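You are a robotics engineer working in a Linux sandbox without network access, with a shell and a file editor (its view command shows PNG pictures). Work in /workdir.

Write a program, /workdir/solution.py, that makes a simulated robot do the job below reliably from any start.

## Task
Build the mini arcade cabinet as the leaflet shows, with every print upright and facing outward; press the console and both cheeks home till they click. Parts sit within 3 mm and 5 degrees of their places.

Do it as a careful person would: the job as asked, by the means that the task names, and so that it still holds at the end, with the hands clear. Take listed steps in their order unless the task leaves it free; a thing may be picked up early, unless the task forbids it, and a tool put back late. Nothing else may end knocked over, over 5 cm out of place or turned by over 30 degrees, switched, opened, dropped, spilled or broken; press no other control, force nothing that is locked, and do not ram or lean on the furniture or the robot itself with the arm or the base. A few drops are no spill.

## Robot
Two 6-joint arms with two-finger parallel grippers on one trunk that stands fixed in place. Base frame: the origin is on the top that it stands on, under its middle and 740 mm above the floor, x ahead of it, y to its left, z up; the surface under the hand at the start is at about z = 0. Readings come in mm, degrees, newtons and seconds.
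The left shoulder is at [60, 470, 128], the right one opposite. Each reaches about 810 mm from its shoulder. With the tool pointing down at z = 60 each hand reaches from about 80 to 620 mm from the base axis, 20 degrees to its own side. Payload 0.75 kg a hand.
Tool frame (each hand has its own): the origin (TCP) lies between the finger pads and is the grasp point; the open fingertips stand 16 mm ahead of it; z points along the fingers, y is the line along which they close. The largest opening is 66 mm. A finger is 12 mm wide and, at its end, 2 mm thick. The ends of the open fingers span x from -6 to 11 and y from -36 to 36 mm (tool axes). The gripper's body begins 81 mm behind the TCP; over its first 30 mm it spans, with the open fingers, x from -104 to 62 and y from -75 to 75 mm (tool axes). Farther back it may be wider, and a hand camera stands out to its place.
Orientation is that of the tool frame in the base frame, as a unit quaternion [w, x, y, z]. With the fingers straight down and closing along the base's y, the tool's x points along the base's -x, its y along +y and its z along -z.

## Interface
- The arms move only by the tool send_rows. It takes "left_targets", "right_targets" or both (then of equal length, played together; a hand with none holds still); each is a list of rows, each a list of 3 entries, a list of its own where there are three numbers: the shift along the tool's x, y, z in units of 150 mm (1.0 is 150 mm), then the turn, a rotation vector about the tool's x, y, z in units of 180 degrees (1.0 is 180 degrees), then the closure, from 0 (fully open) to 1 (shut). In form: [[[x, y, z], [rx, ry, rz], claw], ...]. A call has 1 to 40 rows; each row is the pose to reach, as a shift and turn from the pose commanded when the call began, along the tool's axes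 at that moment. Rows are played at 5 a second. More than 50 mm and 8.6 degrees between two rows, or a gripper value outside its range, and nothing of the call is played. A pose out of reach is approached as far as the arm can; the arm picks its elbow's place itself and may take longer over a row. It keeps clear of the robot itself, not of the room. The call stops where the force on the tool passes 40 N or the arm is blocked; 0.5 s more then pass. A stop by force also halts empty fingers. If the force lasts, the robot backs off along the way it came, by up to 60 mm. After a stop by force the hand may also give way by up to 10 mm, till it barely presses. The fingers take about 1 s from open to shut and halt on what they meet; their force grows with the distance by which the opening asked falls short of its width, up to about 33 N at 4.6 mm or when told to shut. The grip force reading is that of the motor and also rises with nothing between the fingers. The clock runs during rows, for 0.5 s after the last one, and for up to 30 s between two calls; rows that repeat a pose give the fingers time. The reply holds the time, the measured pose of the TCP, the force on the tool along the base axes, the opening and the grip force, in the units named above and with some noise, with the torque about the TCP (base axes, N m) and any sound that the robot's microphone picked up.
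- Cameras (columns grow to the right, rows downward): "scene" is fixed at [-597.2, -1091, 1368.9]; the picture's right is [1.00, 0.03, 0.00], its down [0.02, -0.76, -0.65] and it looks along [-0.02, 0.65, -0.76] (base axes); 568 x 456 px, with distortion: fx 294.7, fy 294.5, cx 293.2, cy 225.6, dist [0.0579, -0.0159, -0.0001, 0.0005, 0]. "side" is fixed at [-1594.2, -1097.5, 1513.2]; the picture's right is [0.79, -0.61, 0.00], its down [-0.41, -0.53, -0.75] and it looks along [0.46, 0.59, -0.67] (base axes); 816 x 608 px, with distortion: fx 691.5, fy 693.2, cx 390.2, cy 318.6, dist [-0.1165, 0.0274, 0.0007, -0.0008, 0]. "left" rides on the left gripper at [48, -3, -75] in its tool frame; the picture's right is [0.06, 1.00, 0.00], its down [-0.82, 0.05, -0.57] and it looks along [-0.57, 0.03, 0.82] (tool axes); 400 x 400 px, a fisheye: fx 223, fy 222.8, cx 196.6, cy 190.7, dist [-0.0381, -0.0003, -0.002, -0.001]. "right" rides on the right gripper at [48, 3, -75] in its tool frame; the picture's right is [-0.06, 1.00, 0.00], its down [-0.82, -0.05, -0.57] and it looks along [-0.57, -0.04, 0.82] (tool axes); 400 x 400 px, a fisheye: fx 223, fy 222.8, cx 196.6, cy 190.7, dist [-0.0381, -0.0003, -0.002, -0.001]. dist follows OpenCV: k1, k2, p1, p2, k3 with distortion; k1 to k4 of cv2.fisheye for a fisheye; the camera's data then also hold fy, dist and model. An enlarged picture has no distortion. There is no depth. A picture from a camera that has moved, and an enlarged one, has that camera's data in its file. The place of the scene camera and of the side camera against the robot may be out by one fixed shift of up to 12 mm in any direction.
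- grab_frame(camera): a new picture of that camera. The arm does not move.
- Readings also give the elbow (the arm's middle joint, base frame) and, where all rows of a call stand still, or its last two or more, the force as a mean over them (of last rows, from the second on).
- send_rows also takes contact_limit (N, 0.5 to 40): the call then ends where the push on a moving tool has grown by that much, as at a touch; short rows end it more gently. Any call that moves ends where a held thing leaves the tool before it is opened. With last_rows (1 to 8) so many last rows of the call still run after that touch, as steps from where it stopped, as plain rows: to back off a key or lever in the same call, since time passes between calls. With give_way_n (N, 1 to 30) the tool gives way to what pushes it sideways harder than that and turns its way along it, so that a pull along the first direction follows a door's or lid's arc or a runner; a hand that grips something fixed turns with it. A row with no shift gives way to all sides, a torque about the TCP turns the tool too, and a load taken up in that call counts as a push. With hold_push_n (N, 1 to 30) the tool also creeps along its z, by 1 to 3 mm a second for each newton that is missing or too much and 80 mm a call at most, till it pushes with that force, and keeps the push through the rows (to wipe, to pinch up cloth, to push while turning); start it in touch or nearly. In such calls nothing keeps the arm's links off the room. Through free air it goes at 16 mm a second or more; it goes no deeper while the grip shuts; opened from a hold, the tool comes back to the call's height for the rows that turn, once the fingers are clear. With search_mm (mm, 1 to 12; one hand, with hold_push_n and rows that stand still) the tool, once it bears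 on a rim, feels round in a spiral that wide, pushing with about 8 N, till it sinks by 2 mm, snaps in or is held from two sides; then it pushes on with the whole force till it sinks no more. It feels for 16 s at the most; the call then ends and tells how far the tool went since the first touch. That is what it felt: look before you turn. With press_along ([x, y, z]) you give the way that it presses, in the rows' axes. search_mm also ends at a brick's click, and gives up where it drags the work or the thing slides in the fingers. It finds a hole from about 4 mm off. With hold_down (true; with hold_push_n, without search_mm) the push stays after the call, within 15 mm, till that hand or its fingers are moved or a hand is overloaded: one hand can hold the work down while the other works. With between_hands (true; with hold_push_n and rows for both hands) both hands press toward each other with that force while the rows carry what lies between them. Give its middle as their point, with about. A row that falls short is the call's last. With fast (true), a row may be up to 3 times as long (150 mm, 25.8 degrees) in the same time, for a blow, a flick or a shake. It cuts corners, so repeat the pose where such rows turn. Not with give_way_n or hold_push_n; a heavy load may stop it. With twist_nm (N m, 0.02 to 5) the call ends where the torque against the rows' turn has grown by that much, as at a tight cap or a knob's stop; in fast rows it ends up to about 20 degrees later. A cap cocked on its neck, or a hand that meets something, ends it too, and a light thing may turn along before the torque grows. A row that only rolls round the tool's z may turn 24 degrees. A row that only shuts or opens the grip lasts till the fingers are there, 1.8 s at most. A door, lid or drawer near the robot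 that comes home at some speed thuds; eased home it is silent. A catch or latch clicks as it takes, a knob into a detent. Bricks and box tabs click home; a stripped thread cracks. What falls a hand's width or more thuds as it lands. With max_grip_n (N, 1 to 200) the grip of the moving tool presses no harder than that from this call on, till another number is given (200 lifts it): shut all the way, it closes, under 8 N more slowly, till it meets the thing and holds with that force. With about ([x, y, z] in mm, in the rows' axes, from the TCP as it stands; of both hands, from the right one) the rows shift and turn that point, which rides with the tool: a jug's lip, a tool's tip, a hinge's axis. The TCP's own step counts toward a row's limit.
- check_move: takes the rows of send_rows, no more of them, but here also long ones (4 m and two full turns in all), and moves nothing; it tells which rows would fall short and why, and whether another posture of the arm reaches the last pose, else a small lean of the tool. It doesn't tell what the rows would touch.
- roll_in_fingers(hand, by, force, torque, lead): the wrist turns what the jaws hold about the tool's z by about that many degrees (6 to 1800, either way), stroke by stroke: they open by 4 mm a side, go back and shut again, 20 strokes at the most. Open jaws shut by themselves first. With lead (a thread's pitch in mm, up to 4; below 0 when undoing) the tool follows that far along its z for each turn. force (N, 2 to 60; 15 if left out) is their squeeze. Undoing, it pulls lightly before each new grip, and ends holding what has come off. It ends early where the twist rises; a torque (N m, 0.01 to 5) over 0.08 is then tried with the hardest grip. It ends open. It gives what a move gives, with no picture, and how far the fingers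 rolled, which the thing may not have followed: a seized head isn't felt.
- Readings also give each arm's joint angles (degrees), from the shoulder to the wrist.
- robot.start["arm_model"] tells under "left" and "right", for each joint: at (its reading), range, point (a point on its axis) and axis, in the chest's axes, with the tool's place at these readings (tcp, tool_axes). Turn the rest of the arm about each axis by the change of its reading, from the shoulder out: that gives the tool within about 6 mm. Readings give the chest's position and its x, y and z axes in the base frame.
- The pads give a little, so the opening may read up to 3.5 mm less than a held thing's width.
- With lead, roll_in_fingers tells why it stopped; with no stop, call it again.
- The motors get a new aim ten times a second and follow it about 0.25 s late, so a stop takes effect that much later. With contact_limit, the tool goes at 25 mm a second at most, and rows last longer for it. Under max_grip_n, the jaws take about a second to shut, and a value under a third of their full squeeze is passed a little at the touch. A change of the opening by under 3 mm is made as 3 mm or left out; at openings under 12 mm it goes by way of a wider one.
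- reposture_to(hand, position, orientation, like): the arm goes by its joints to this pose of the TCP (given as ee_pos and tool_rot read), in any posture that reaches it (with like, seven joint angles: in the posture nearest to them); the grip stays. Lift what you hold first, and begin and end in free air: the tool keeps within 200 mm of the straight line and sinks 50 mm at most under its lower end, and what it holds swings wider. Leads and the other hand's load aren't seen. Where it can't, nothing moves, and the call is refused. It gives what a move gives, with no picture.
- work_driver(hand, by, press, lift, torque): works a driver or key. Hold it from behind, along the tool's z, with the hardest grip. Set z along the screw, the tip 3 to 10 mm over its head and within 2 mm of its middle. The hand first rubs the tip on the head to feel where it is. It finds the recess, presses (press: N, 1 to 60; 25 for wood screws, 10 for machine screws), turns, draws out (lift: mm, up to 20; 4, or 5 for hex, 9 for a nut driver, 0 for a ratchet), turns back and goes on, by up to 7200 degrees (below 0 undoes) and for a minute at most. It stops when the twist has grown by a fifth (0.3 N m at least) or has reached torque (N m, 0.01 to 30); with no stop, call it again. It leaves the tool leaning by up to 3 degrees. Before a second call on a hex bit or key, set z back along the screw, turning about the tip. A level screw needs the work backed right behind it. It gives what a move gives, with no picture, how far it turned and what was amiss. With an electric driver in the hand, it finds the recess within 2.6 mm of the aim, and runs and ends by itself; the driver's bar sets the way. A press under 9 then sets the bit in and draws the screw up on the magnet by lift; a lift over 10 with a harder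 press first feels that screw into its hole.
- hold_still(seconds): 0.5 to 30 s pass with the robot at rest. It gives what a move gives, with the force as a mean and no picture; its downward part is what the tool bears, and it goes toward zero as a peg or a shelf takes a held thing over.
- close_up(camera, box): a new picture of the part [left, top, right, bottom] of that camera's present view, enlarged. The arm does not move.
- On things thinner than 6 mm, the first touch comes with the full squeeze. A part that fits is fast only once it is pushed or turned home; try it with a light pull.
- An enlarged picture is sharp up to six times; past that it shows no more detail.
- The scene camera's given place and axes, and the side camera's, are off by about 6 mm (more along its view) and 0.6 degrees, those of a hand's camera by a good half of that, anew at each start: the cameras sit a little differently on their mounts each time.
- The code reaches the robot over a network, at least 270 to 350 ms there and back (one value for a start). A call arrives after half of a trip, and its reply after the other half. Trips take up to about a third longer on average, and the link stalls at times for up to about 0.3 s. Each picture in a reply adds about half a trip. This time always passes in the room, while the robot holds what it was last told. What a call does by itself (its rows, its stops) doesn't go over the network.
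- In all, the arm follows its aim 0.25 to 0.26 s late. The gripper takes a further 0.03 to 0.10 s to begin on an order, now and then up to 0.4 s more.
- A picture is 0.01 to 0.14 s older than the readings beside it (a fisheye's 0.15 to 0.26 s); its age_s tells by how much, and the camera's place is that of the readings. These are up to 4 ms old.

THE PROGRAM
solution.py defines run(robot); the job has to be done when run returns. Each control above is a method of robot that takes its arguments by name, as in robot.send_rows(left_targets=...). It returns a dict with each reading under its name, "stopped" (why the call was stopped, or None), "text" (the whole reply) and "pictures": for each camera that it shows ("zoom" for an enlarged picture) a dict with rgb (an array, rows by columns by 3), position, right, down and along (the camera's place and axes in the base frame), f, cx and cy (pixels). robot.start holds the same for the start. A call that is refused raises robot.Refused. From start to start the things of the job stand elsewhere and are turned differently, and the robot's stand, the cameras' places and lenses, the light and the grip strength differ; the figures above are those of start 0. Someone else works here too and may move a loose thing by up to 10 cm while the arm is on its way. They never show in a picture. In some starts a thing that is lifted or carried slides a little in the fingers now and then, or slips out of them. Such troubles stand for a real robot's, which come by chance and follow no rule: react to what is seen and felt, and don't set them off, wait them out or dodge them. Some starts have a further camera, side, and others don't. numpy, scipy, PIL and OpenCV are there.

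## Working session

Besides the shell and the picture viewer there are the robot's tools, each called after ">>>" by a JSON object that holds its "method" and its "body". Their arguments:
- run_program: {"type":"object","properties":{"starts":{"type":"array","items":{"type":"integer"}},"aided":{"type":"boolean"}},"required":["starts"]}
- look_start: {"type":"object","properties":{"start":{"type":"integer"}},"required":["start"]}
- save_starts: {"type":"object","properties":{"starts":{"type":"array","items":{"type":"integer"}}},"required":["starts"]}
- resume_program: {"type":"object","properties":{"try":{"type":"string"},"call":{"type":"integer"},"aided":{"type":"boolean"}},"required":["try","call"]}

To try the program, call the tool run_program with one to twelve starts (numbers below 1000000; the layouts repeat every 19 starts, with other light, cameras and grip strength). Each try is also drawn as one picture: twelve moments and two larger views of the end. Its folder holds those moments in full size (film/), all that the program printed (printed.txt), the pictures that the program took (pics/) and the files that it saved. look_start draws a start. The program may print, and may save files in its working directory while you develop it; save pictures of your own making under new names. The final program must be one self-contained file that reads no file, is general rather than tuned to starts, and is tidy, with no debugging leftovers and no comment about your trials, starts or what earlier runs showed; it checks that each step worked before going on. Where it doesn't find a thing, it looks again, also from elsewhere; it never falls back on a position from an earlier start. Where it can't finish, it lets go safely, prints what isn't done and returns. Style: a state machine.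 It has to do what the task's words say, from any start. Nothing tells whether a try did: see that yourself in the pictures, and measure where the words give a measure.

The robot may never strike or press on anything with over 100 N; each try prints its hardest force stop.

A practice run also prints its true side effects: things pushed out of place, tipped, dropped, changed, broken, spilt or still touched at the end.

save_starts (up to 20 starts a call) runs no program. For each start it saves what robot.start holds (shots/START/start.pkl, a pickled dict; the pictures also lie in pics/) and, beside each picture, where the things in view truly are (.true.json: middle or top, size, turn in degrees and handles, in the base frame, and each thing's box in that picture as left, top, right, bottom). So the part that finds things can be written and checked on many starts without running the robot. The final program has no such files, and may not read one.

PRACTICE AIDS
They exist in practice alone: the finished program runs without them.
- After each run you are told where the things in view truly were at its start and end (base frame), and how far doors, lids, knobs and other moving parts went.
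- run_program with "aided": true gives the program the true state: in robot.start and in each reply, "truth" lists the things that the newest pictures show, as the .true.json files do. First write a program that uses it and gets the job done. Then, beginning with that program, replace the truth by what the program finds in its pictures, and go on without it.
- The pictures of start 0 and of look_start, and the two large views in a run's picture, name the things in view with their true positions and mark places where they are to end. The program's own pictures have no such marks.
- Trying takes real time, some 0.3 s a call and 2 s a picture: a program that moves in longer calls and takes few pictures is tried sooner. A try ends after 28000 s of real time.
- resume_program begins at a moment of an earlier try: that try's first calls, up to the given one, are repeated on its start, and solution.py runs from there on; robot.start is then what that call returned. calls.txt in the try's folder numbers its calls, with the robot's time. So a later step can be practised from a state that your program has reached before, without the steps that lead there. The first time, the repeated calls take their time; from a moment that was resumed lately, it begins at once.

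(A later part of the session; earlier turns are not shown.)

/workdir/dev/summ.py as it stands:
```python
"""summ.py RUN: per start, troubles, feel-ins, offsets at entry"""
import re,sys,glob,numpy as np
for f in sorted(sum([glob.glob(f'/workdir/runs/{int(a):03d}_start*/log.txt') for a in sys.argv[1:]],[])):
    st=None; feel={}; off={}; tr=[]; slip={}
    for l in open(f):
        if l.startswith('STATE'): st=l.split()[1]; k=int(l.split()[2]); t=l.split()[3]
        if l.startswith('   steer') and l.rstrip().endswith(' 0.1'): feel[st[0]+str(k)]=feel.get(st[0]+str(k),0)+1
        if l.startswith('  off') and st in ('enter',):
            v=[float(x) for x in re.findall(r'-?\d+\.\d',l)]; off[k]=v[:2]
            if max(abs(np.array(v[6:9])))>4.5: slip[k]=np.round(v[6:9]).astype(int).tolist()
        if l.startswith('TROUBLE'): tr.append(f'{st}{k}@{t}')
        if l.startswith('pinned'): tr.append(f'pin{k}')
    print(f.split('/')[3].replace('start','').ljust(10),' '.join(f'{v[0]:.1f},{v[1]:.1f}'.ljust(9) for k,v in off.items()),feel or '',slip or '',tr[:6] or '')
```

>>> {"method": "run_program", "body": {"starts": [70,71,72,73,74,75,76,77,78,79,80,81]}}

```text
start 70: the program ran to its end; ended at 804 s after 562 calls; force stops 0; side effects: none; picture: runs/020_start70/film.png
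truly, at the start (base frame, mm): cabinet plinth middle [194.0, -24.0, 15.0], turned 129.0 degrees; battery pack middle [204.0, -260.0, 22.0], turned -90.0 degrees; service panel middle [157.0, 204.0, 74.0], turned -103.0 degrees; screen panel middle [114.0, 214.0, 49.0], turned -103.0 degrees; marquee roof middle [134.0, -260.0, 17.0], turned -90.0 degrees; control console middle [348.0, -206.0, 32.0], turned -97.0 degrees; yellow side cheek middle [235.0, 227.0, 80.0], turned -103.0 degrees; black side cheek middle [217.0, 149.0, 80.0], turned -103.0 degrees; panel rack middle [184.0, 198.0, 10.0], turned -103.0 degrees; mini cabinet leaflet middle [523.0, 10.0, 133.0], turned -83.0 degrees; cabinet parts tray middle [200.0, -260.0, 6.0], turned -90.0 degrees; yellow t-shirt middle [349.0, 467.0, 32.0], its own corners (two of the hem, then the upper outer ends) [[344.0, 546.0, 1.0], [353.0, 474.0, 1.0], [251.0, 418.0, 1.0], [426.0, 522.0, 1.0]], the middle of its top edge [327.0, 383.0, 5.0], 20% lying open
truly, at the end (base frame, mm): cabinet plinth middle [184.0, 3.0, 15.0], turned -76.0 degrees; battery pack middle [208.0, 9.0, 37.0], turned 104.0 degrees; service panel middle [223.0, 12.0, 89.0], turned -76.0 degrees; screen panel middle [193.0, 5.0, 114.0], turned -76.0 degrees; marquee roof middle [203.0, 8.0, 163.0], turned -76.0 degrees; control console middle [165.0, -2.0, 52.0], turned -76.0 degrees; yellow side cheek middle [172.0, 44.0, 85.0], turned -76.0 degrees; black side cheek middle [192.0, -40.0, 85.0], turned -76.0 degrees; yellow t-shirt middle [349.0, 467.0, 32.0], its own corners (two of the hem, then the upper outer ends) [[344.0, 546.0, 1.0], [353.0, 474.0, 1.0], [251.0, 418.0, 1.0], [426.0, 522.0, 1.0]], the middle of its top edge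 [327.0, 383.0, 5.0], 20% lying open; cabinet parts tray middle [200.0, -262.0, 6.0], turned -90.0 degrees; panel rack middle [181.0, 205.0, 10.0], turned -103.0 degrees; yellow filament spool middle [630.0, 501.0, 90.0], turned -105.0 degrees; mini cabinet leaflet middle [523.0, 10.0, 133.0], turned -83.0 degrees; black filament spool middle [630.0, 505.0, 30.0], turned -65.0 degrees
The cabinet is built.

start 71: the program ran to its end; ended at 841 s after 589 calls; force stops 0; side effects: none; picture: runs/020_start71/film.png
truly, at the start (base frame, mm): cabinet plinth middle [202.0, -17.0, 15.0], turned -92.0 degrees; battery pack middle [233.0, -231.0, 22.0], turned 21.0 degrees; service panel middle [172.0, 201.0, 74.0], turned -85.0 degrees; screen panel middle [128.0, 197.0, 49.0], turned -85.0 degrees; marquee roof middle [23.0, -213.0, 12.0], turned 8.0 degrees; control console middle [296.0, -286.0, 37.0], turned -98.0 degrees; yellow side cheek middle [239.0, 248.0, 80.0], turned -85.0 degrees; black side cheek middle [247.0, 168.0, 80.0], turned -85.0 degrees; mini cabinet leaflet middle [515.0, -70.0, 133.0], turned -73.0 degrees; panel rack middle [200.0, 204.0, 10.0], turned -85.0 degrees; cabinet parts tray middle [225.0, -277.0, 6.0], turned -98.0 degrees; yellow t-shirt middle [349.0, 467.0, 32.0], its own corners (two of the hem, then the upper outer ends) [[345.0, 546.0, 1.0], [353.0, 474.0, 1.0], [251.0, 418.0, 1.0], [426.0, 522.0, 1.0]], the middle of its top edge [327.0, 383.0, 5.0], 20% lying open
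truly, at the end (base frame, mm): cabinet plinth middle [193.0, 16.0, 15.0], turned -75.0 degrees; battery pack middle [217.0, 22.0, 37.0], turned -76.0 degrees; service panel middle [232.0, 26.0, 89.0], turned -75.0 degrees; screen panel middle [202.0, 18.0, 114.0], turned -75.0 degrees; marquee roof middle [212.0, 21.0, 163.0], turned -75.0 degrees; control console middle [174.0, 11.0, 52.0], turned -75.0 degrees; yellow side cheek middle [180.0, 57.0, 85.0], turned -75.0 degrees; black side cheek middle [202.0, -26.0, 85.0], turned -75.0 degrees; yellow t-shirt middle [349.0, 467.0, 32.0], its own corners (two of the hem, then the upper outer ends) [[345.0, 546.0, 1.0], [353.0, 474.0, 1.0], [251.0, 418.0, 1.0], [426.0, 522.0, 1.0]], the middle of its top edge [327.0, 383.0, 5.0], 20% lying open; cabinet parts tray middle [225.0, -277.0, 6.0], turned -98.0 degrees; panel rack middle [198.0, 209.0, 10.0], turned -84.0 degrees; mini cabinet leaflet middle [515.0, -70.0, 133.0], turned -73.0 degrees; yellow filament spool middle [630.0, 501.0, 90.0], turned -105.0 degrees; black filament spool middle [630.0, 505.0, 30.0], turned -65.0 degrees
The cabinet is built.

start 72: the program ran to its end; ended at 854 s after 581 calls; force stops 0; side effects: none; picture: runs/020_start72/film.png
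truly, at the start (base frame, mm): cabinet plinth middle [174.0, 9.0, 15.0], turned -40.0 degrees; battery pack middle [204.0, -210.0, 22.0], turned -90.0 degrees; service panel middle [172.0, 250.0, 74.0], turned -90.0 degrees; screen panel middle [128.0, 250.0, 49.0], turned -90.0 degrees; marquee roof middle [134.0, -210.0, 17.0], turned -90.0 degrees; control console middle [272.0, -210.0, 37.0], turned -90.0 degrees; yellow side cheek middle [243.0, 290.0, 80.0], turned -90.0 degrees; black side cheek middle [243.0, 210.0, 80.0], turned -90.0 degrees; mini cabinet leaflet middle [549.0, 15.0, 133.0], turned -102.0 degrees; yellow t-shirt middle [349.0, 517.0, 32.0], its own corners (two of the hem, then the upper outer ends) [[345.0, 596.0, 1.0], [353.0, 524.0, 1.0], [251.0, 468.0, 1.0], [426.0, 572.0, 1.0]], the middle of its top edge [327.0, 433.0, 5.0], 20% lying open; cabinet parts tray middle [200.0, -210.0, 6.0], turned -90.0 degrees; panel rack middle [200.0, 250.0, 10.0], turned -90.0 degrees; yellow filament spool middle [630.0, 551.0, 90.0], turned -105.0 degrees; black filament spool middle [630.0, 555.0, 30.0], turned -65.0 degrees
truly, at the end (base frame, mm): cabinet plinth middle [192.0, 59.0, 15.0], turned -76.0 degrees; battery pack middle [215.0, 65.0, 37.0], turned -76.0 degrees; service panel middle [231.0, 69.0, 89.0], turned -76.0 degrees; screen panel middle [200.0, 62.0, 114.0], turned -76.0 degrees; marquee roof middle [212.0, 65.0, 163.0], turned -76.0 degrees; control console middle [173.0, 54.0, 52.0], turned -76.0 degrees; yellow side cheek middle [179.0, 101.0, 85.0], turned -76.0 degrees; black side cheek middle [201.0, 17.0, 85.0], turned -76.0 degrees; panel rack middle [196.0, 257.0, 10.0], turned -90.0 degrees; yellow t-shirt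 middle [349.0, 517.0, 32.0], its own corners (two of the hem, then the upper outer ends) [[345.0, 596.0, 1.0], [353.0, 524.0, 1.0], [251.0, 468.0, 1.0], [426.0, 572.0, 1.0]], the middle of its top edge [327.0, 433.0, 5.0], 20% lying open; cabinet parts tray middle [199.0, -212.0, 6.0], turned -90.0 degrees; mini cabinet leaflet middle [549.0, 15.0, 133.0], turned -102.0 degrees; yellow filament spool middle [630.0, 551.0, 90.0], turned -105.0 degrees; mug middle [640.0, -530.0, 48.0], turned -50.0 degrees
The cabinet is built.

start 73: the program ran to its end; ended at 811 s after 586 calls; force stops 0; side effects: none; picture: runs/020_start73/film.png
truly, at the start (base frame, mm): cabinet plinth middle [200.0, -36.0, 15.0], turned 2.0 degrees; battery pack middle [204.0, -260.0, 22.0], turned -90.0 degrees; service panel middle [162.0, 175.0, 74.0], turned -84.0 degrees; screen panel middle [119.0, 171.0, 49.0], turned -84.0 degrees; marquee roof middle [134.0, -260.0, 17.0], turned -90.0 degrees; control console middle [272.0, -260.0, 37.0], turned -90.0 degrees; yellow side cheek middle [229.0, 222.0, 80.0], turned -84.0 degrees; black side cheek middle [237.0, 143.0, 80.0], turned -84.0 degrees; mini cabinet leaflet middle [492.0, -76.0, 133.0], turned -86.0 degrees; panel rack middle [190.0, 178.0, 10.0], turned -84.0 degrees; cabinet parts tray middle [200.0, -260.0, 6.0], turned -90.0 degrees; yellow t-shirt middle [349.0, 467.0, 32.0], its own corners (two of the hem, then the upper outer ends) [[345.0, 546.0, 1.0], [353.0, 474.0, 1.0], [251.0, 418.0, 1.0], [426.0, 522.0, 1.0]], the middle of its top edge [327.0, 383.0, 5.0], 20% lying open
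truly, at the end (base frame, mm): cabinet plinth middle [197.0, -5.0, 15.0], turned -76.0 degrees; battery pack middle [220.0, 2.0, 37.0], turned 104.0 degrees; service panel middle [235.0, 6.0, 89.0], turned -76.0 degrees; screen panel middle [205.0, -2.0, 114.0], turned -76.0 degrees; marquee roof middle [216.0, 0.0, 163.0], turned -76.0 degrees; control console middle [177.0, -9.0, 52.0], turned -76.0 degrees; yellow side cheek middle [184.0, 37.0, 85.0], turned -76.0 degrees; black side cheek middle [205.0, -47.0, 85.0], turned -76.0 degrees; yellow t-shirt middle [349.0, 467.0, 32.0], its own corners (two of the hem, then the upper outer ends) [[345.0, 546.0, 1.0], [353.0, 474.0, 1.0], [251.0, 418.0, 1.0], [426.0, 522.0, 1.0]], the middle of its top edge [327.0, 383.0, 5.0], 20% lying open; cabinet parts tray middle [200.0, -261.0, 6.0], turned -90.0 degrees; panel rack middle [189.0, 182.0, 10.0], turned -84.0 degrees; mini cabinet leaflet middle [492.0, -76.0, 133.0], turned -86.0 degrees; yellow filament spool middle [630.0, 501.0, 90.0], turned -105.0 degrees; black filament spool middle [630.0, 505.0, 30.0], turned -65.0 degrees
The cabinet is built.

start 74: the program ran to its end; ended at 899 s after 601 calls; force stops 0; side effects: none; picture: runs/020_start74/film.png
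truly, at the start (base frame, mm): cabinet plinth middle [261.0, -31.0, 15.0], turned 109.0 degrees; battery pack middle [203.0, -266.0, 22.0], turned -90.0 degrees; service panel middle [172.0, 200.0, 74.0], turned -90.0 degrees; screen panel middle [128.0, 200.0, 49.0], turned -90.0 degrees; marquee roof middle [133.0, -266.0, 17.0], turned -90.0 degrees; control console middle [281.0, -286.0, 37.0], turned 93.0 degrees; yellow side cheek middle [243.0, 240.0, 80.0], turned -90.0 degrees; black side cheek middle [243.0, 160.0, 80.0], turned -90.0 degrees; panel rack middle [200.0, 200.0, 10.0], turned -90.0 degrees; mini cabinet leaflet middle [503.0, -17.0, 133.0], turned -99.0 degrees; yellow t-shirt middle [349.0, 467.0, 32.0], its own corners (two of the hem, then the upper outer ends) [[345.0, 546.0, 1.0], [353.0, 474.0, 1.0], [251.0, 418.0, 1.0], [426.0, 522.0, 1.0]], the middle of its top edge [327.0, 383.0, 5.0], 20% lying open; cabinet parts tray middle [199.0, -266.0, 6.0], turned -90.0 degrees; yellow filament spool middle [630.0, 501.0, 90.0], turned -105.0 degrees; black filament spool middle [630.0, 505.0, 30.0], turned -65.0 degrees
truly, at the end (base frame, mm): cabinet plinth middle [198.0, 6.0, 15.0], turned -76.0 degrees; battery pack middle [222.0, 13.0, 37.0], turned 104.0 degrees; service panel middle [236.0, 17.0, 89.0], turned -76.0 degrees; screen panel middle [206.0, 9.0, 114.0], turned -76.0 degrees; marquee roof middle [217.0, 11.0, 163.0], turned -76.0 degrees; control console middle [179.0, 1.0, 52.0], turned -76.0 degrees; yellow side cheek middle [185.0, 48.0, 85.0], turned -76.0 degrees; black side cheek middle [207.0, -36.0, 85.0], turned -76.0 degrees; yellow t-shirt middle [349.0, 467.0, 32.0], its own corners (two of the hem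, then the upper outer ends) [[345.0, 546.0, 1.0], [353.0, 474.0, 1.0], [251.0, 418.0, 1.0], [426.0, 522.0, 1.0]], the middle of its top edge [327.0, 383.0, 5.0], 20% lying open; cabinet parts tray middle [199.0, -267.0, 6.0], turned -90.0 degrees; panel rack middle [196.0, 208.0, 10.0], turned -90.0 degrees; yellow filament spool middle [630.0, 501.0, 90.0], turned -105.0 degrees; mini cabinet leaflet middle [503.0, -17.0, 133.0], turned -99.0 degrees; black filament spool middle [630.0, 505.0, 30.0], turned -65.0 degrees
In the state 'carry_over': the right arm was stopped: stopped in row 13 (right hand): the held thing left the tool; the commanded pose is now the measured one
The cabinet is built.

start 75: the program ran to its end; ended at 959 s after 680 calls; force stops 0; side effects: none; picture: runs/020_start75/film.png
truly, at the start (base frame, mm): cabinet plinth middle [185.0, 30.0, 15.0], turned 150.0 degrees; battery pack middle [204.0, -210.0, 22.0], turned -90.0 degrees; service panel middle [170.0, 243.0, 74.0], turned -91.0 degrees; screen panel middle [126.0, 244.0, 49.0], turned -91.0 degrees; marquee roof middle [134.0, -210.0, 17.0], turned -90.0 degrees; control console middle [272.0, -180.0, 37.0], turned -74.0 degrees; yellow side cheek middle [241.0, 282.0, 80.0], turned -91.0 degrees; black side cheek middle [240.0, 202.0, 80.0], turned -91.0 degrees; mini cabinet leaflet middle [495.0, 37.0, 133.0], turned -77.0 degrees; cabinet parts tray middle [200.0, -210.0, 6.0], turned -90.0 degrees; panel rack middle [198.0, 243.0, 10.0], turned -91.0 degrees; yellow t-shirt middle [349.0, 517.0, 32.0], its own corners (two of the hem, then the upper outer ends) [[345.0, 596.0, 1.0], [353.0, 524.0, 1.0], [251.0, 468.0, 1.0], [426.0, 572.0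, 1.0]], the middle of its top edge [327.0, 433.0, 5.0], 20% lying open
truly, at the end (base frame, mm): cabinet plinth middle [200.0, 50.0, 15.0], turned -75.0 degrees; battery pack middle [223.0, 56.0, 37.0], turned -75.0 degrees; service panel middle [239.0, 60.0, 89.0], turned -75.0 degrees; screen panel middle [209.0, 52.0, 114.0], turned -75.0 degrees; marquee roof middle [219.0, 55.0, 163.0], turned -75.0 degrees; control console middle [181.0, 45.0, 52.0], turned -75.0 degrees; yellow side cheek middle [187.0, 91.0, 85.0], turned -76.0 degrees; black side cheek middle [209.0, 8.0, 85.0], turned -75.0 degrees; panel rack middle [195.0, 248.0, 10.0], turned -91.0 degrees; yellow t-shirt middle [349.0, 517.0, 32.0], its own corners (two of the hem, then the upper outer ends) [[345.0, 596.0, 1.0], [353.0, 524.0, 1.0], [251.0, 468.0, 1.0], [426.0, 572.0, 1.0]], the middle of its top edge [327.0, 433.0, 5.0], 20% lying open; cabinet parts tray middle [199.0, -212.0, 6.0], turned -90.0 degrees; mini cabinet leaflet middle [495.0, 37.0, 133.0], turned -77.0 degrees; yellow filament spool middle [630.0, 551.0, 90.0], turned -105.0 degrees; mug middle [640.0, -530.0, 48.0], turned -50.0 degrees
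In the state 'lift': the right arm was stopped: stopped in row 8 (right hand): the held thing left the tool; the commanded pose is now the measured one
In the state 'lift': the right arm was stopped: stopped in row 8 (right hand): the held thing left the tool; the commanded pose is now the measured one
In the state 'check': the console is not seen in its seat
The cabinet is built.

start 76: the program ran to its end; ended at 834 s after 586 calls; force stops 0; side effects: none; picture: runs/020_start76/film.png
truly, at the start (base frame, mm): cabinet plinth middle [250.0, -10.0, 15.0], turned 42.0 degrees; battery pack middle [206.0, -260.0, 22.0], turned -90.0 degrees; service panel middle [163.0, 195.0, 74.0], turned -93.0 degrees; screen panel middle [119.0, 197.0, 49.0], turned -93.0 degrees; marquee roof middle [136.0, -260.0, 17.0], turned -90.0 degrees; control console middle [270.0, -228.0, 37.0], turned -106.0 degrees; yellow side cheek middle [236.0, 232.0, 80.0], turned -93.0 degrees; black side cheek middle [232.0, 152.0, 80.0], turned -93.0 degrees; mini cabinet leaflet middle [517.0, -62.0, 133.0], turned -85.0 degrees; panel rack middle [191.0, 194.0, 10.0], turned -93.0 degrees; cabinet parts tray middle [202.0, -260.0, 6.0], turned -90.0 degrees; yellow t-shirt middle [349.0, 467.0, 32.0], its own corners (two of the hem, then the upper outer ends) [[344.0, 546.0, 1.0], [353.0, 474.0, 1.0], [251.0, 418.0, 1.0], [426.0, 522.0, 1.0]], the middle of its top edge [327.0, 383.0, 5.0], 20% lying open; yellow filament spool middle [630.0, 501.0, 90.0], turned -105.0 degrees; black filament spool middle [630.0, 505.0, 30.0], turned -65.0 degrees
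truly, at the end (base frame, mm): cabinet plinth middle [199.0, 3.0, 15.0], turned -76.0 degrees; battery pack middle [222.0, 9.0, 37.0], turned 103.0 degrees; service panel middle [237.0, 13.0, 89.0], turned -76.0 degrees; screen panel middle [208.0, 5.0, 114.0], turned -76.0 degrees; marquee roof middle [218.0, 7.0, 163.0], turned -76.0 degrees; control console middle [179.0, -2.0, 52.0], turned -76.0 degrees; yellow side cheek middle [187.0, 45.0, 85.0], turned -76.0 degrees; black side cheek middle [207.0, -39.0, 85.0], turned -77.0 degrees; yellow t-shirt middle [349.0, 467.0, 32.0], its own corners (two of the hem, then the upper outer ends) [[344.0, 546.0, 1.0], [353.0, 474.0, 1.0], [251.0, 418.0, 1.0], [426.0, 522.0, 1.0]], the middle of its top edge [327.0, 383.0, 5.0], 20% lying open; cabinet parts tray middle [201.0, -262.0, 6.0], turned -90.0 degrees; panel rack middle [187.0, 202.0, 10.0], turned -93.0 degrees; mini cabinet leaflet middle [517.0, -62.0, 133.0], turned -85.0 degrees; yellow filament spool middle [630.0, 501.0, 90.0], turned -105.0 degrees; black filament spool middle [630.0, 505.0, 30.0], turned -65.0 degrees
The cabinet is built.

start 77: the program ran to its end; ended at 820 s after 577 calls; force stops 0; side effects: none; picture: runs/020_start77/film.png
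truly, at the start (base frame, mm): cabinet plinth middle [185.0, -29.0, 15.0], turned -18.0 degrees; battery pack middle [204.0, -260.0, 22.0], turned -90.0 degrees; service panel middle [171.0, 193.0, 74.0], turned -96.0 degrees; screen panel middle [127.0, 198.0, 49.0], turned -96.0 degrees; marquee roof middle [134.0, -260.0, 17.0], turned -90.0 degrees; control console middle [272.0, -260.0, 37.0], turned -90.0 degrees; yellow side cheek middle [246.0, 225.0, 80.0], turned -96.0 degrees; black side cheek middle [237.0, 145.0, 80.0], turned -96.0 degrees; panel rack middle [199.0, 190.0, 10.0], turned -96.0 degrees; cabinet parts tray middle [200.0, -260.0, 6.0], turned -90.0 degrees; mini cabinet leaflet middle [520.0, -25.0, 133.0], turned -87.0 degrees; yellow t-shirt middle [349.0, 467.0, 32.0], its own corners (two of the hem, then the upper outer ends) [[345.0, 546.0, 1.0], [353.0, 474.0, 1.0], [251.0, 418.0, 1.0], [426.0, 522.0, 1.0]], the middle of its top edge [327.0, 383.0, 5.0], 20% lying open
truly, at the end (base frame, mm): cabinet plinth middle [190.0, 0.0, 15.0], turned -76.0 degrees; battery pack middle [214.0, 7.0, 37.0], turned 104.0 degrees; service panel middle [229.0, 10.0, 89.0], turned -76.0 degrees; screen panel middle [199.0, 2.0, 114.0], turned -75.0 degrees; marquee roof middle [209.0, 5.0, 163.0], turned -75.0 degrees; control console middle [171.0, -5.0, 52.0], turned -76.0 degrees; yellow side cheek middle [178.0, 41.0, 85.0], turned -76.0 degrees; black side cheek middle [199.0, -42.0, 85.0], turned -76.0 degrees; yellow t-shirt middle [349.0, 467.0, 32.0], its own corners (two of the hem, then the upper outer ends) [[345.0, 546.0, 1.0], [353.0, 474.0, 1.0], [251.0, 418.0, 1.0], [426.0, 522.0, 1.0]], the middle of its top edge [327.0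, 383.0, 5.0], 20% lying open; cabinet parts tray middle [199.0, -262.0, 6.0], turned -90.0 degrees; panel rack middle [196.0, 196.0, 10.0], turned -97.0 degrees; yellow filament spool middle [630.0, 501.0, 90.0], turned -105.0 degrees; mini cabinet leaflet middle [520.0, -25.0, 133.0], turned -87.0 degrees; black filament spool middle [630.0, 505.0, 30.0], turned -65.0 degrees
The cabinet is built.

start 78: the program ran to its end; ended at 873 s after 588 calls; force stops 0; side effects: none; picture: runs/020_start78/film.png
truly, at the start (base frame, mm): cabinet plinth middle [255.0, 78.0, 15.0], turned 154.0 degrees; battery pack middle [204.0, -160.0, 22.0], turned -90.0 degrees; service panel middle [170.0, 280.0, 74.0], turned -81.0 degrees; screen panel middle [127.0, 273.0, 49.0], turned -81.0 degrees; marquee roof middle [134.0, -160.0, 17.0], turned -90.0 degrees; control console middle [272.0, -160.0, 37.0], turned -90.0 degrees; yellow side cheek middle [235.0, 330.0, 80.0], turned -81.0 degrees; black side cheek middle [247.0, 251.0, 80.0], turned -81.0 degrees; panel rack middle [198.0, 284.0, 10.0], turned -81.0 degrees; mug middle [640.0, -480.0, 48.0], turned -50.0 degrees; yellow t-shirt middle [349.0, 567.0, 32.0], its own corners (two of the hem, then the upper outer ends) [[345.0, 646.0, 1.0], [353.0, 574.0, 1.0], [251.0, 518.0, 1.0], [426.0, 622.0, 1.0]], the middle of its top edge [327.0, 483.0, 5.0], 20% lying open; mini cabinet leaflet middle [501.0, 61.0, 133.0], turned -99.0 degrees; cabinet parts tray middle [200.0, -160.0, 6.0], turned -90.0 degrees; yellow filament spool middle [630.0, 601.0, 90.0], turned -105.0 degrees
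truly, at the end (base frame, mm): cabinet plinth middle [164.0, 61.0, 15.0], turned -76.0 degrees; battery pack middle [187.0, 67.0, 37.0], turned -76.0 degrees; service panel middle [203.0, 71.0, 89.0], turned -76.0 degrees; screen panel middle [172.0, 63.0, 114.0], turned -76.0 degrees; marquee roof middle [183.0, 65.0, 163.0], turned -76.0 degrees; control console middle [144.0, 56.0, 52.0], turned -76.0 degrees; yellow side cheek middle [151.0, 102.0, 85.0], turned -76.0 degrees; black side cheek middle [172.0, 18.0, 85.0], turned -76.0 degrees; panel rack middle [196.0, 288.0, 10.0], turned -82.0 degrees; cabinet parts tray middle [199.0, -162.0, 6.0], turned -90.0 degrees; yellow t-shirt middle [349.0, 567.0, 32.0], its own corners (two of the hem, then the upper outer ends) [[345.0, 646.0, 1.0], [353.0, 574.0, 1.0], [251.0, 518.0, 1.0], [426.0, 622.0, 1.0]], the middle of its top edge [327.0, 483.0, 5.0], 20% lying open; mini cabinet leaflet middle [501.0, 61.0, 133.0], turned -99.0 degrees; mug middle [640.0, -480.0, 48.0], turned -50.0 degrees
The cabinet is built.

start 79: the program ran to its end; ended at 842 s after 577 calls; force stops 0; side effects: none; picture: runs/020_start79/film.png
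truly, at the start (base frame, mm): cabinet plinth middle [216.0, -28.0, 15.0], turned -162.0 degrees; battery pack middle [225.0, -288.0, 22.0], turned -89.0 degrees; service panel middle [173.0, 189.0, 74.0], turned -86.0 degrees; screen panel middle [129.0, 186.0, 49.0], turned -86.0 degrees; marquee roof middle [48.0, -211.0, 12.0], turned -109.0 degrees; control console middle [293.0, -287.0, 37.0], turned -89.0 degrees; yellow side cheek middle [241.0, 233.0, 80.0], turned -86.0 degrees; black side cheek middle [246.0, 153.0, 80.0], turned -86.0 degrees; mini cabinet leaflet middle [509.0, 1.0, 133.0], turned -99.0 degrees; panel rack middle [201.0, 191.0, 10.0], turned -86.0 degrees; yellow t-shirt middle [349.0, 467.0, 32.0], its own corners (two of the hem, then the upper outer ends) [[344.0, 546.0, 1.0], [353.0, 474.0, 1.0], [251.0, 418.0, 1.0], [426.0, 522.0, 1.0]], the middle of its top edge [327.0, 383.0, 5.0], 20% lying open; cabinet parts tray middle [221.0, -288.0, 6.0], turned -89.0 degrees; yellow filament spool middle [630.0, 501.0, 90.0], turned -105.0 degrees; black filament spool middle [630.0, 505.0, 30.0], turned -65.0 degrees
truly, at the end (base frame, mm): cabinet plinth middle [191.0, 10.0, 15.0], turned -76.0 degrees; battery pack middle [214.0, 16.0, 37.0], turned 104.0 degrees; service panel middle [229.0, 20.0, 89.0], turned -76.0 degrees; screen panel middle [200.0, 12.0, 114.0], turned -76.0 degrees; marquee roof middle [210.0, 14.0, 163.0], turned -76.0 degrees; control console middle [171.0, 5.0, 52.0], turned -76.0 degrees; yellow side cheek middle [178.0, 51.0, 85.0], turned -76.0 degrees; black side cheek middle [200.0, -32.0, 85.0], turned -76.0 degrees; yellow t-shirt middle [349.0, 467.0, 32.0], its own corners (two of the hem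, then the upper outer ends) [[344.0, 546.0, 1.0], [353.0, 474.0, 1.0], [251.0, 418.0, 1.0], [426.0, 522.0, 1.0]], the middle of its top edge [327.0, 383.0, 5.0], 20% lying open; cabinet parts tray middle [220.0, -290.0, 6.0], turned -88.0 degrees; panel rack middle [199.0, 194.0, 10.0], turned -87.0 degrees; yellow filament spool middle [630.0, 501.0, 90.0], turned -105.0 degrees; mini cabinet leaflet middle [509.0, 1.0, 133.0], turned -99.0 degrees; black filament spool middle [630.0, 505.0, 30.0], turned -65.0 degrees
The cabinet is built.

start 80: the program ran to its end; ended at 882 s after 612 calls; force stops 0; side effects: none; picture: runs/020_start80/film.png
truly, at the start (base frame, mm): cabinet plinth middle [267.0, 11.0, 15.0], turned 177.0 degrees; battery pack middle [235.0, -214.0, 22.0], turned -78.0 degrees; service panel middle [167.0, 233.0, 74.0], turned -91.0 degrees; screen panel middle [123.0, 234.0, 49.0], turned -91.0 degrees; marquee roof middle [31.0, -180.0, 12.0], turned 109.0 degrees; control console middle [302.0, -199.0, 37.0], turned -78.0 degrees; yellow side cheek middle [239.0, 271.0, 80.0], turned -91.0 degrees; black side cheek middle [237.0, 191.0, 80.0], turned -91.0 degrees; mini cabinet leaflet middle [535.0, 40.0, 133.0], turned -96.0 degrees; cabinet parts tray middle [231.0, -215.0, 6.0], turned -78.0 degrees; panel rack middle [195.0, 232.0, 10.0], turned -91.0 degrees; yellow t-shirt middle [349.0, 517.0, 32.0], its own corners (two of the hem, then the upper outer ends) [[344.0, 596.0, 1.0], [353.0, 524.0, 1.0], [251.0, 468.0, 1.0], [426.0, 572.0, 1.0]], the middle of its top edge [327.0, 433.0, 5.0], 20% lying open
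truly, at the end (base frame, mm): cabinet plinth middle [196.0, 52.0, 15.0], turned -76.0 degrees; battery pack middle [219.0, 58.0, 37.0], turned 104.0 degrees; service panel middle [235.0, 61.0, 89.0], turned -76.0 degrees; screen panel middle [205.0, 54.0, 114.0], turned -76.0 degrees; marquee roof middle [215.0, 56.0, 163.0], turned -76.0 degrees; control console middle [177.0, 47.0, 52.0], turned -76.0 degrees; yellow side cheek middle [184.0, 93.0, 85.0], turned -76.0 degrees; black side cheek middle [205.0, 10.0, 85.0], turned -76.0 degrees; cabinet parts tray middle [230.0, -216.0, 6.0], turned -78.0 degrees; yellow t-shirt middle [349.0, 517.0, 32.0], its own corners (two of the hem, then the upper outer ends) [[344.0, 596.0, 1.0], [353.0, 524.0, 1.0], [251.0, 468.0, 1.0], [426.0, 572.0, 1.0]], the middle of its top edge [327.0, 433.0, 5.0], 20% lying open; panel rack middle [192.0, 236.0, 10.0], turned -92.0 degrees; mini cabinet leaflet middle [535.0, 40.0, 133.0], turned -96.0 degrees; yellow filament spool middle [630.0, 551.0, 90.0], turned -105.0 degrees; mug middle [640.0, -530.0, 48.0], turned -50.0 degrees
In the state 'lift': the right arm was stopped: stopped in row 8 (right hand): the held thing left the tool; the commanded pose is now the measured one
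The cabinet is built.

start 81: the program ran to its end; ended at 841 s after 583 calls; force stops 0; side effects: none; picture: runs/020_start81/film.png
truly, at the start (base frame, mm): cabinet plinth middle [236.0, 5.0, 15.0], turned 18.0 degrees; battery pack middle [204.0, -260.0, 22.0], turned -90.0 degrees; service panel middle [172.0, 200.0, 74.0], turned -90.0 degrees; screen panel middle [128.0, 200.0, 49.0], turned -90.0 degrees; marquee roof middle [134.0, -260.0, 17.0], turned -90.0 degrees; control console middle [272.0, -260.0, 37.0], turned -90.0 degrees; yellow side cheek middle [243.0, 240.0, 80.0], turned -90.0 degrees; black side cheek middle [243.0, 160.0, 80.0], turned -90.0 degrees; mini cabinet leaflet middle [537.0, -47.0, 133.0], turned -82.0 degrees; panel rack middle [200.0, 200.0, 10.0], turned -90.0 degrees; cabinet parts tray middle [200.0, -260.0, 6.0], turned -90.0 degrees; yellow t-shirt middle [349.0, 467.0, 32.0], its own corners (two of the hem, then the upper outer ends) [[345.0, 546.0, 1.0], [353.0, 474.0, 1.0], [251.0, 418.0, 1.0], [426.0, 522.0, 1.0]], the middle of its top edge [327.0, 383.0, 5.0], 20% lying open
truly, at the end (base frame, mm): cabinet plinth middle [194.0, 4.0, 15.0], turned -76.0 degrees; battery pack middle [218.0, 10.0, 37.0], turned -76.0 degrees; service panel middle [233.0, 14.0, 89.0], turned -76.0 degrees; screen panel middle [203.0, 7.0, 114.0], turned -76.0 degrees; marquee roof middle [214.0, 9.0, 163.0], turned -76.0 degrees; control console middle [175.0, 0.0, 52.0], turned -76.0 degrees; yellow side cheek middle [182.0, 46.0, 85.0], turned -76.0 degrees; black side cheek middle [202.0, -38.0, 85.0], turned -77.0 degrees; yellow t-shirt middle [349.0, 467.0, 32.0], its own corners (two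 of the hem, then the upper outer ends) [[345.0, 546.0, 1.0], [353.0, 474.0, 1.0], [251.0, 418.0, 1.0], [426.0, 522.0, 1.0]], the middle of its top edge [327.0, 383.0, 5.0], 20% lying open; cabinet parts tray middle [198.0, -262.0, 6.0], turned -90.0 degrees; panel rack middle [196.0, 208.0, 10.0], turned -90.0 degrees; yellow filament spool middle [630.0, 501.0, 90.0], turned -105.0 degrees; mini cabinet leaflet middle [537.0, -47.0, 133.0], turned -82.0 degrees; black filament spool middle [630.0, 505.0, 30.0], turned -65.0 degrees
The cabinet is built.
```

```bash
cd /workdir; python dev/summ.py 20; for s in 74 75 80; do echo == $s; grep -v "steer\|settle\|  view\|  way\|press" runs/020_start$s/log.txt | grep -B7 -A9 TROUBLE | cut -c1-170; done
```

```text
020_70     0.7,-0.5  -0.5,0.2  0.6,0.5   0.8,-0.3  -0.3,0.3  0.2,-0.1  0.2,-0.4   {7: [2, 0, -5]} 
020_71     0.6,0.2   -0.5,0.2  0.3,0.2   0.7,0.8   0.4,0.1   -0.3,-0.6 0.0,0.3    {4: [0, 0, 6]} 
020_72     0.0,0.7   -0.4,0.2  0.2,-0.2  1.2,-0.6  0.9,0.8   0.2,-0.2  0.6,-1.1  {'e2': 2}  
020_73     0.1,-0.2  -0.5,0.2  0.4,0.8   1.2,0.6   0.3,-0.1  0.2,0.7   -0.2,0.4  {'e2': 1}  
020_74     0.5,-0.2  -0.6,0.4  0.9,0.2   1.1,0.2   -0.4,-0.2 0.2,0.5   0.3,0.4   {'e1': 1}  ['carry_over0@113.7']
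020_75     0.9,0.2   -0.9,-1.2 0.8,0.3   1.0,-0.3  -0.5,-0.0 -0.5,-0.2 0.2,0.1     ['lift2@262.6', 'lift2@299.3', 'check2@398.9']
020_76     0.7,-0.6  -0.5,0.4  0.3,-0.2  0.6,-0.4  -0.1,0.3  -0.8,-0.0 -0.2,0.3   {1: [0, 0, -18], 2: [2, 0, -6], 3: [0, -2, -5], 4: [0, -7, -7]} 
020_77     0.7,-0.1  -0.3,0.1  0.0,0.1   0.3,-0.6  -0.4,0.4  0.1,-0.5  -0.2,0.5   {1: [1, 0, -12]} 
020_78     0.1,-0.3  0.1,-0.3  0.3,0.6   1.0,-0.6  -0.6,-0.2 -0.7,0.5  -0.4,0.2   {3: [0, 0, -9], 7: [0, 0, -5]} 
020_79     0.3,0.8   0.0,0.3   0.0,0.5   1.1,-0.2  -0.4,0.0  0.6,-0.2  -0.9,0.5    
020_80     -0.3,0.1  -0.4,0.2  0.8,0.7   1.1,-0.8  1.2,0.9   0.3,0.4   -0.0,1.0  {'e3': 4, 'e4': 4} {3: [0, 0, -12], 4: [0, -1, 7], 7: [1, 0, -5]} ['lift7@782.5']
020_81     0.3,-0.2  -0.3,0.3  0.6,0.4   0.4,-0.3  0.8,0.5   0.4,-0.0  0.1,-0.4    
== 74
STATE grasp 0 93.8
  pic 18 r plinth17:0.87(0.9,0.6)
  pic 19 r plinth17:0.91(0.4,0.1)
gripped plinth 21.3 33.0 [ 0.3 -0.3 -0.3 -0.2  0.1  0.0]
STATE lift 0 111.2
STATE carry_over 0 113.7
   !! 117.5 ['stopped in row 13 (right hand): the held thing left the tool; the commanded pose is now the measured one']
TROUBLE the right arm was stopped: stopped in row 13 (right hand): the held thing left the tool; the commanded pose is now the measured one
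STATE recover 0 117.5
STATE find 0 122.3
  identify plinth ['0.84/0.71', '0.68/0.50']
  pic 20 l plinth17:0.84(6.6,167.1)
site [195.0   5.0] -76.0 [15.0 15.0 15.0 15.0 15.0 13.7 14.5 14.2] 30.0
  option ('right', 21.6, 0.0, 15, [14.0, 21.0, 14.0])
STATE grasp 0 129.7
  pic 21 r plinth17:0.87(0.2,0.3)
  pic 22 r plinth17:0.88(0.4,0.2)
== 75
STATE grasp 2 239.4
  pic 39 r console:0.86(0.9,0.1)
  pic 40 r console:0.84(0.5,0.2)
gripped console 43.2 30.5 [ 0.2 -0.7 -0.1 -0.3 -0.2 -0.5]
STATE lift 2 262.6
  pic 41 r tray:0.72(4.5,0.5)
   !! 265.7 ['stopped in row 8 (right hand): the held thing left the tool; the commanded pose is now the measured one']
TROUBLE the right arm was stopped: stopped in row 8 (right hand): the held thing left the tool; the commanded pose is now the measured one
STATE recover 2 265.7
STATE find 2 270.0
  pic 42 r roof:0.98(1.6,0.3)
  identify console ['0.97/0.87', '0.25/-0.38']
  pic 43 r console:0.97(10.0,179.7)
  option ('right', 44, 0.0, 15, [14.0, 22.0, 17.0])
STATE grasp 2 277.2
  pic 44 r console:0.86(0.6,0.4)
  pic 45 r console:0.87(0.5,0.2)
gripped console 43.2 31.0 [-0.0 -0.5  0.4 -0.0 -0.2 -0.3]
STATE lift 2 299.3
  pic 46 r tray:0.75(1.6,1.5)
   !! 302.6 ['stopped in row 8 (right hand): the held thing left the tool; the commanded pose is now the measured one']
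TROUBLE the right arm was stopped: stopped in row 8 (right hand): the held thing left the tool; the commanded pose is now the measured one
STATE recover 2 302.6
STATE find 2 306.9
  pic 47 r roof:0.98(1.3,0.1)
  identify console ['0.96/0.88', '0.09/-0.31']
  pic 48 r console:0.96(17.0,179.4)
  option ('right', 44, 0.0, 15, [14.0, 22.0, 17.0])
STATE grasp 2 313.4
  pic 49 r console:0.93(0.7,0.2)
  pic 50 r console:0.92(0.5,0.1)
--
STATE seat 2 378.4
   !! 390.3 ['heard: snap']
STATE release 2 391.9
STATE check 2 398.9
  pic 59 l plinth18:0.77(0.3,0.1) console:0.93(4.1,2.0)
  off [ -1.4  -1.5 -10.7   0.8   0.4  -1.8] [-1.4 -1.5 -1.0  0.8  0.4 -1.8]
placed console -0.8 [-1.4 -1.5 -1.0  0.8  0.4 -1.8] 2.5 2.0 93.2
TROUBLE the console is not seen in its seat
STATE recover 2 398.9
STATE find 2 402.5
  identify console ['0.96/0.78', '0.22/-0.16']
  pic 60 l console:0.96(2.3,177.6)
  option ('left', 44, 0.0, 15, [17.0, 39.0, 17.0])
STATE grasp 2 409.8
  pic 61 l console:0.96(0.5,0.3)
  pic 62 l console:0.95(0.5,0.2)
gripped console 43.2 31.0 [ 0.1  0.2 -0.6  0.2  0.4 -0.2]
== 80
  option ('right', 58.6, 2.6999999999999997, 9, [-2.0, 18.0, 105.0])
STATE grasp 7 763.3
  pic 88 r roof:0.99(0.7,0.6)
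  pic 89 r roof:1.00(0.7,0.3)
gripped roof 58.3 33.1 [-0.7  0.5 -0.6 -0.0  0.3  0.5]
STATE lift 7 782.5
   !! 785.8 ['stopped in row 8 (right hand): the held thing left the tool; the commanded pose is now the measured one']
TROUBLE the right arm was stopped: stopped in row 8 (right hand): the held thing left the tool; the commanded pose is now the measured one
STATE recover 7 785.8
STATE find 7 790.1
  identify roof ['0.89/0.83', '0.94/0.70']
  pic 90 r roof:0.89(4.1,176.4)
  option ('right', 58.6, 2.6999999999999997, 9, [3.0, 18.0, 105.0])
STATE grasp 7 794.8
  pic 91 r roof:0.99(1.0,0.5)
  pic 92 r roof:0.99(0.3,0.2)
gripped roof 58.3 32.8 [-1.0 -0.1 -0.4  0.1  0.1  0.5]
```

```bash
cd /workdir && export OMP_NUM_THREADS=1 OPENBLAS_NUM_THREADS=1; awk '/STATE grasp 2 313/,/STATE grasp 3/' runs/020_start75/log.txt | grep -v "settle" | awk '/STATE lift/,0' | cut -c1-150 | awk '/STATE grasp 2/{s=1} /gripped/{s=0} !(s && /steer/)'; python dev/rec.py 2 620 20_75 58 59 60 63
```

```text
STATE lift 2 334.9
  pic 51 r tray:0.73(2.2,1.2)
  pic 52 r tray:0.73(1.7,1.5)
STATE carry_over 2 337.8
  view left 0 22 1.2 8 270 64.0 32.5
  pic 53 l plinth18:0.79(1.1,0.3)
  way right 20 [12.0 12.0] [ 78.9  49.9  43.3  -4.0  85.7 -27.2]
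STATE align 2 351.4
  pic 54 r plinth18:0.90(0.5,0.4)
  pic 55 l plinth18:0.75(0.6,0.3) console:0.88(0.9,0.8)
  off [-0.1 -0.4 41.1 -0.3 -0.5  0.7] [-0.3 -0.6 -0.4 -0.8  0.0  0.5]
  pic 56 l plinth18:0.77(0.6,0.3) console:0.80(0.3,0.2)
  off [-0.7 -0.2 12.1  0.1  0.5 -0.1] [-0.2 -0.7 -0.2 -0.9  0.2  0.5]
  pic 57 r plinth18:0.92(0.2,0.3) console:0.87(0.8,0.9)
  off [-0.4  0.0 11.7  0.6  0.5 -0.0] [ 0.1 -0.4 -0.1 -0.6  0.3  0.5]
STATE enter 2 358.4
   steer [ 1.3 -0.7  8.4  0.3  0.3 -0.1] [ 1.7 11.3  0.5] 1.2 1.3
   steer [ 1.1 -0.5  8.3  0.5  0.4 -0.1] [0.7 2.6 0.1] -0.1 1.3
   steer [ 1.1 -0.5  8.4  0.5  0.4 -0.1] [-1.3 -4.5 -0.7] -1.5 1.3
   steer [ 0.7 -0.3  8.4  0.4  0.5 -0.1] [-0.4 -2.6  0.1] -0.6 1.3
   steer [-0.7  0.4  9.1  0.5  0.7 -0.2] [ -2.6 -11.8  -1.7] -2.9 1.3
   steer [-1.1  0.6  9.2  0.6  0.8 -0.3] [-0.6 -5.2  0.1] -0.8 1.3
   steer [-1.9  1.1  7.4  0.8  0.9 -0.3] [0.8 4.8 2.2] 2.2 1.3
   steer [-0.0  0.1  4.0  0.6  0.6 -0.2] [1.8 7.4 1.8] 2.1 1.3
   steer [ 0.4  0.0  3.8  0.6  0.6 -0.2] [-0.2  2.0  0.7] 0.5 1.3
   steer [-0.1  0.2  3.6  0.5  0.7 -0.2] [0.5 4.2 1.6] 1.6 1.3
   steer [ 0.0  0.0  3.4  0.5  0.7 -0.2] [-1.0 -4.7  1.3] 0.5 1.3
   steer [-0.8  0.7  3.2  0.7  0.9 -0.2] [1.1 2.7 2.3] 2.1 1.3
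   steer [-0.8  0.6  2.2  0.7  0.9 -0.2] [1.0 2.9 2.7] 2.5 1.3
   steer [-0.5  0.6  0.9  0.7  0.9 -0.2] [1.6 4.1 2.2] 2.3 1.3
   steer [ 0.8  0.6 -1.3  0.6  0.4 -0.6] [0.2 0.6 1.8] 1.8 1.3
   steer [ 0.6  0.4 -2.1  0.6  0.5 -0.8] [-0.8 -3.5  0.9] 0.3 1.3
   steer [ 0.2 -0.0 -2.7  0.6  0.5 -0.8] [0.5 0.6 2.9] 2.5 1.3
   steer [-0.1 -0.5 -4.2  0.6  0.3 -0.6] [0.8 0.2 2.5] 2.0 1.3
   steer [-0.1 -0.5 -5.9  0.6  0.3 -0.6] [-0.7  0.4  2.7] 2.3 1.3
  pic 58 l plinth18:0.77(0.6,0.2) console:0.82(1.2,1.6)
  off [-0.9 -1.2 -6.1  0.9  0.5 -1.9] [-0.4 -0.4 -0.2 -0.3  0.5 -0.7]
STATE seat 2 378.4
   steer [-1.1 -1.1  2.7  0.9  0.5 -1.4] [-0.6  0.9  2.9] 2.3 1.5
   steer [-1.1 -1.0  0.9  0.7  0.7 -1.2] [-2.6 -3.5  2.3] 1.6 1.5
   steer [-1.1 -0.9  0.8  0.5  0.7 -1.2] [-2.9 -3.0  4.0] 3.2 1.5
   steer [-1.1 -0.9  0.7  0.5  0.7 -1.2] [ 0.2  5.2 10.8] 10.2 1.5
   press 3 [173.9  45.6  43.0] [-140.2  111.3   -0.4] [ 1.2  7.5 14.0] [-5.2  4.8  8.0  2.2 -4.7 -8.1]
   press 6 [173.9  45.6  43.0] [-140.3  111.2   -0.4] [-2.4 -6.3 11.0] [-5.2  8.2 10.2  2.8 -4.8 -7.2]
   press 9 [173.9  45.5  42.9] [-140.4  111.0   -0.2] [-0.9 -2.2 14.3] [-4.7 12.3 11.1  2.2 -3.6 -5.0]
   press 12 [173.9  45.4  42.8] [-140.3  110.9   -0.2] [-1.3 -4.9 16.3] [-5.0 16.8 11.1  3.4 -1.6 -5.5]
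   press 15 [173.8  45.5  42.7] [-140.6  110.8   -0.0] [-0.4  4.0 20.5] [-4.4 19.8 14.0  2.3 -2.3 -2.9]
   !! 390.3 ['heard: snap']
   press 18 [173.8  45.7  41.8] [-140.6  110.6   -0.1] [-1.5 -2.5 20.9] [-4.8 23.2 14.4  3.4  0.4 -2.6]
STATE release 2 391.9
STATE check 2 398.9
  pic 59 l plinth18:0.77(0.3,0.1) console:0.93(4.1,2.0)
  off [ -1.4  -1.5 -10.7   0.8   0.4  -1.8] [-1.4 -1.5 -1.0  0.8  0.4 -1.8]
placed console -0.8 [-1.4 -1.5 -1.0  0.8  0.4 -1.8] 2.5 2.0 93.2
TROUBLE the console is not seen in its seat
STATE recover 2 398.9
STATE find 2 402.5
  way right 5 [12.0 12.0] [29.6 -0.2 83.3 -3.5 95.8 -2.9]
  view left 60 45 1.0 27 300 21.3 10.3
  identify console ['0.96/0.78', '0.22/-0.16']
  pic 60 l console:0.96(2.3,177.6)
  option ('left', 44, 0.0, 15, [17.0, 39.0, 17.0])
STATE grasp 2 409.8
  pic 61 l console:0.96(0.5,0.3)
  pic 62 l console:0.95(0.5,0.2)
gripped console 43.2 31.0 [ 0.1  0.2 -0.6  0.2  0.4 -0.2]
  view right 300 12 1.0 27 270 24.6 7.2
  way right 0 [12.0 12.0] [  47.6   34.4  103.4   84.4   63.0 -139.6]
STATE seat 2 437.9
   steer [ 0.1 -0.5 -0.2 -0.0  0.2  0.4] [-2.5  2.6  5.3] 5.1 1.5
   steer [ 0.1 -0.5 -0.3 -0.0  0.2  0.4] [-1.8  4.3  8.4] 7.5 1.5
STATE release 2 441.0
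STATE check 2 447.6
  pic 63 r plinth18:0.73(1.1,0.8) console:0.69(0.7,0.6)
  off [  0.3   0.0 -10.1   0.1  -0.0   0.1] [ 0.3  0.0 -0.4  0.1 -0.0  0.1]
placed console -0.3 [ 0.3  0.0 -0.4  0.1 -0.0  0.1] 0.5 0.1 68.9
STATE find 3 447.6
  view left 45 33 1.0 27 180 12.1 2.2
  way left 43 [12.0 12.0] [ -6.7  27.8  92.0 -36.9 103.6  51.3]
  pic 64 l rack:0.73(0.7,0.2) yellow:0.90(0.6,0.3)
  option ('left', 10, 0.0, 15, [25.0, 45.0, 48.0])
STATE grasp 3 460.7
```

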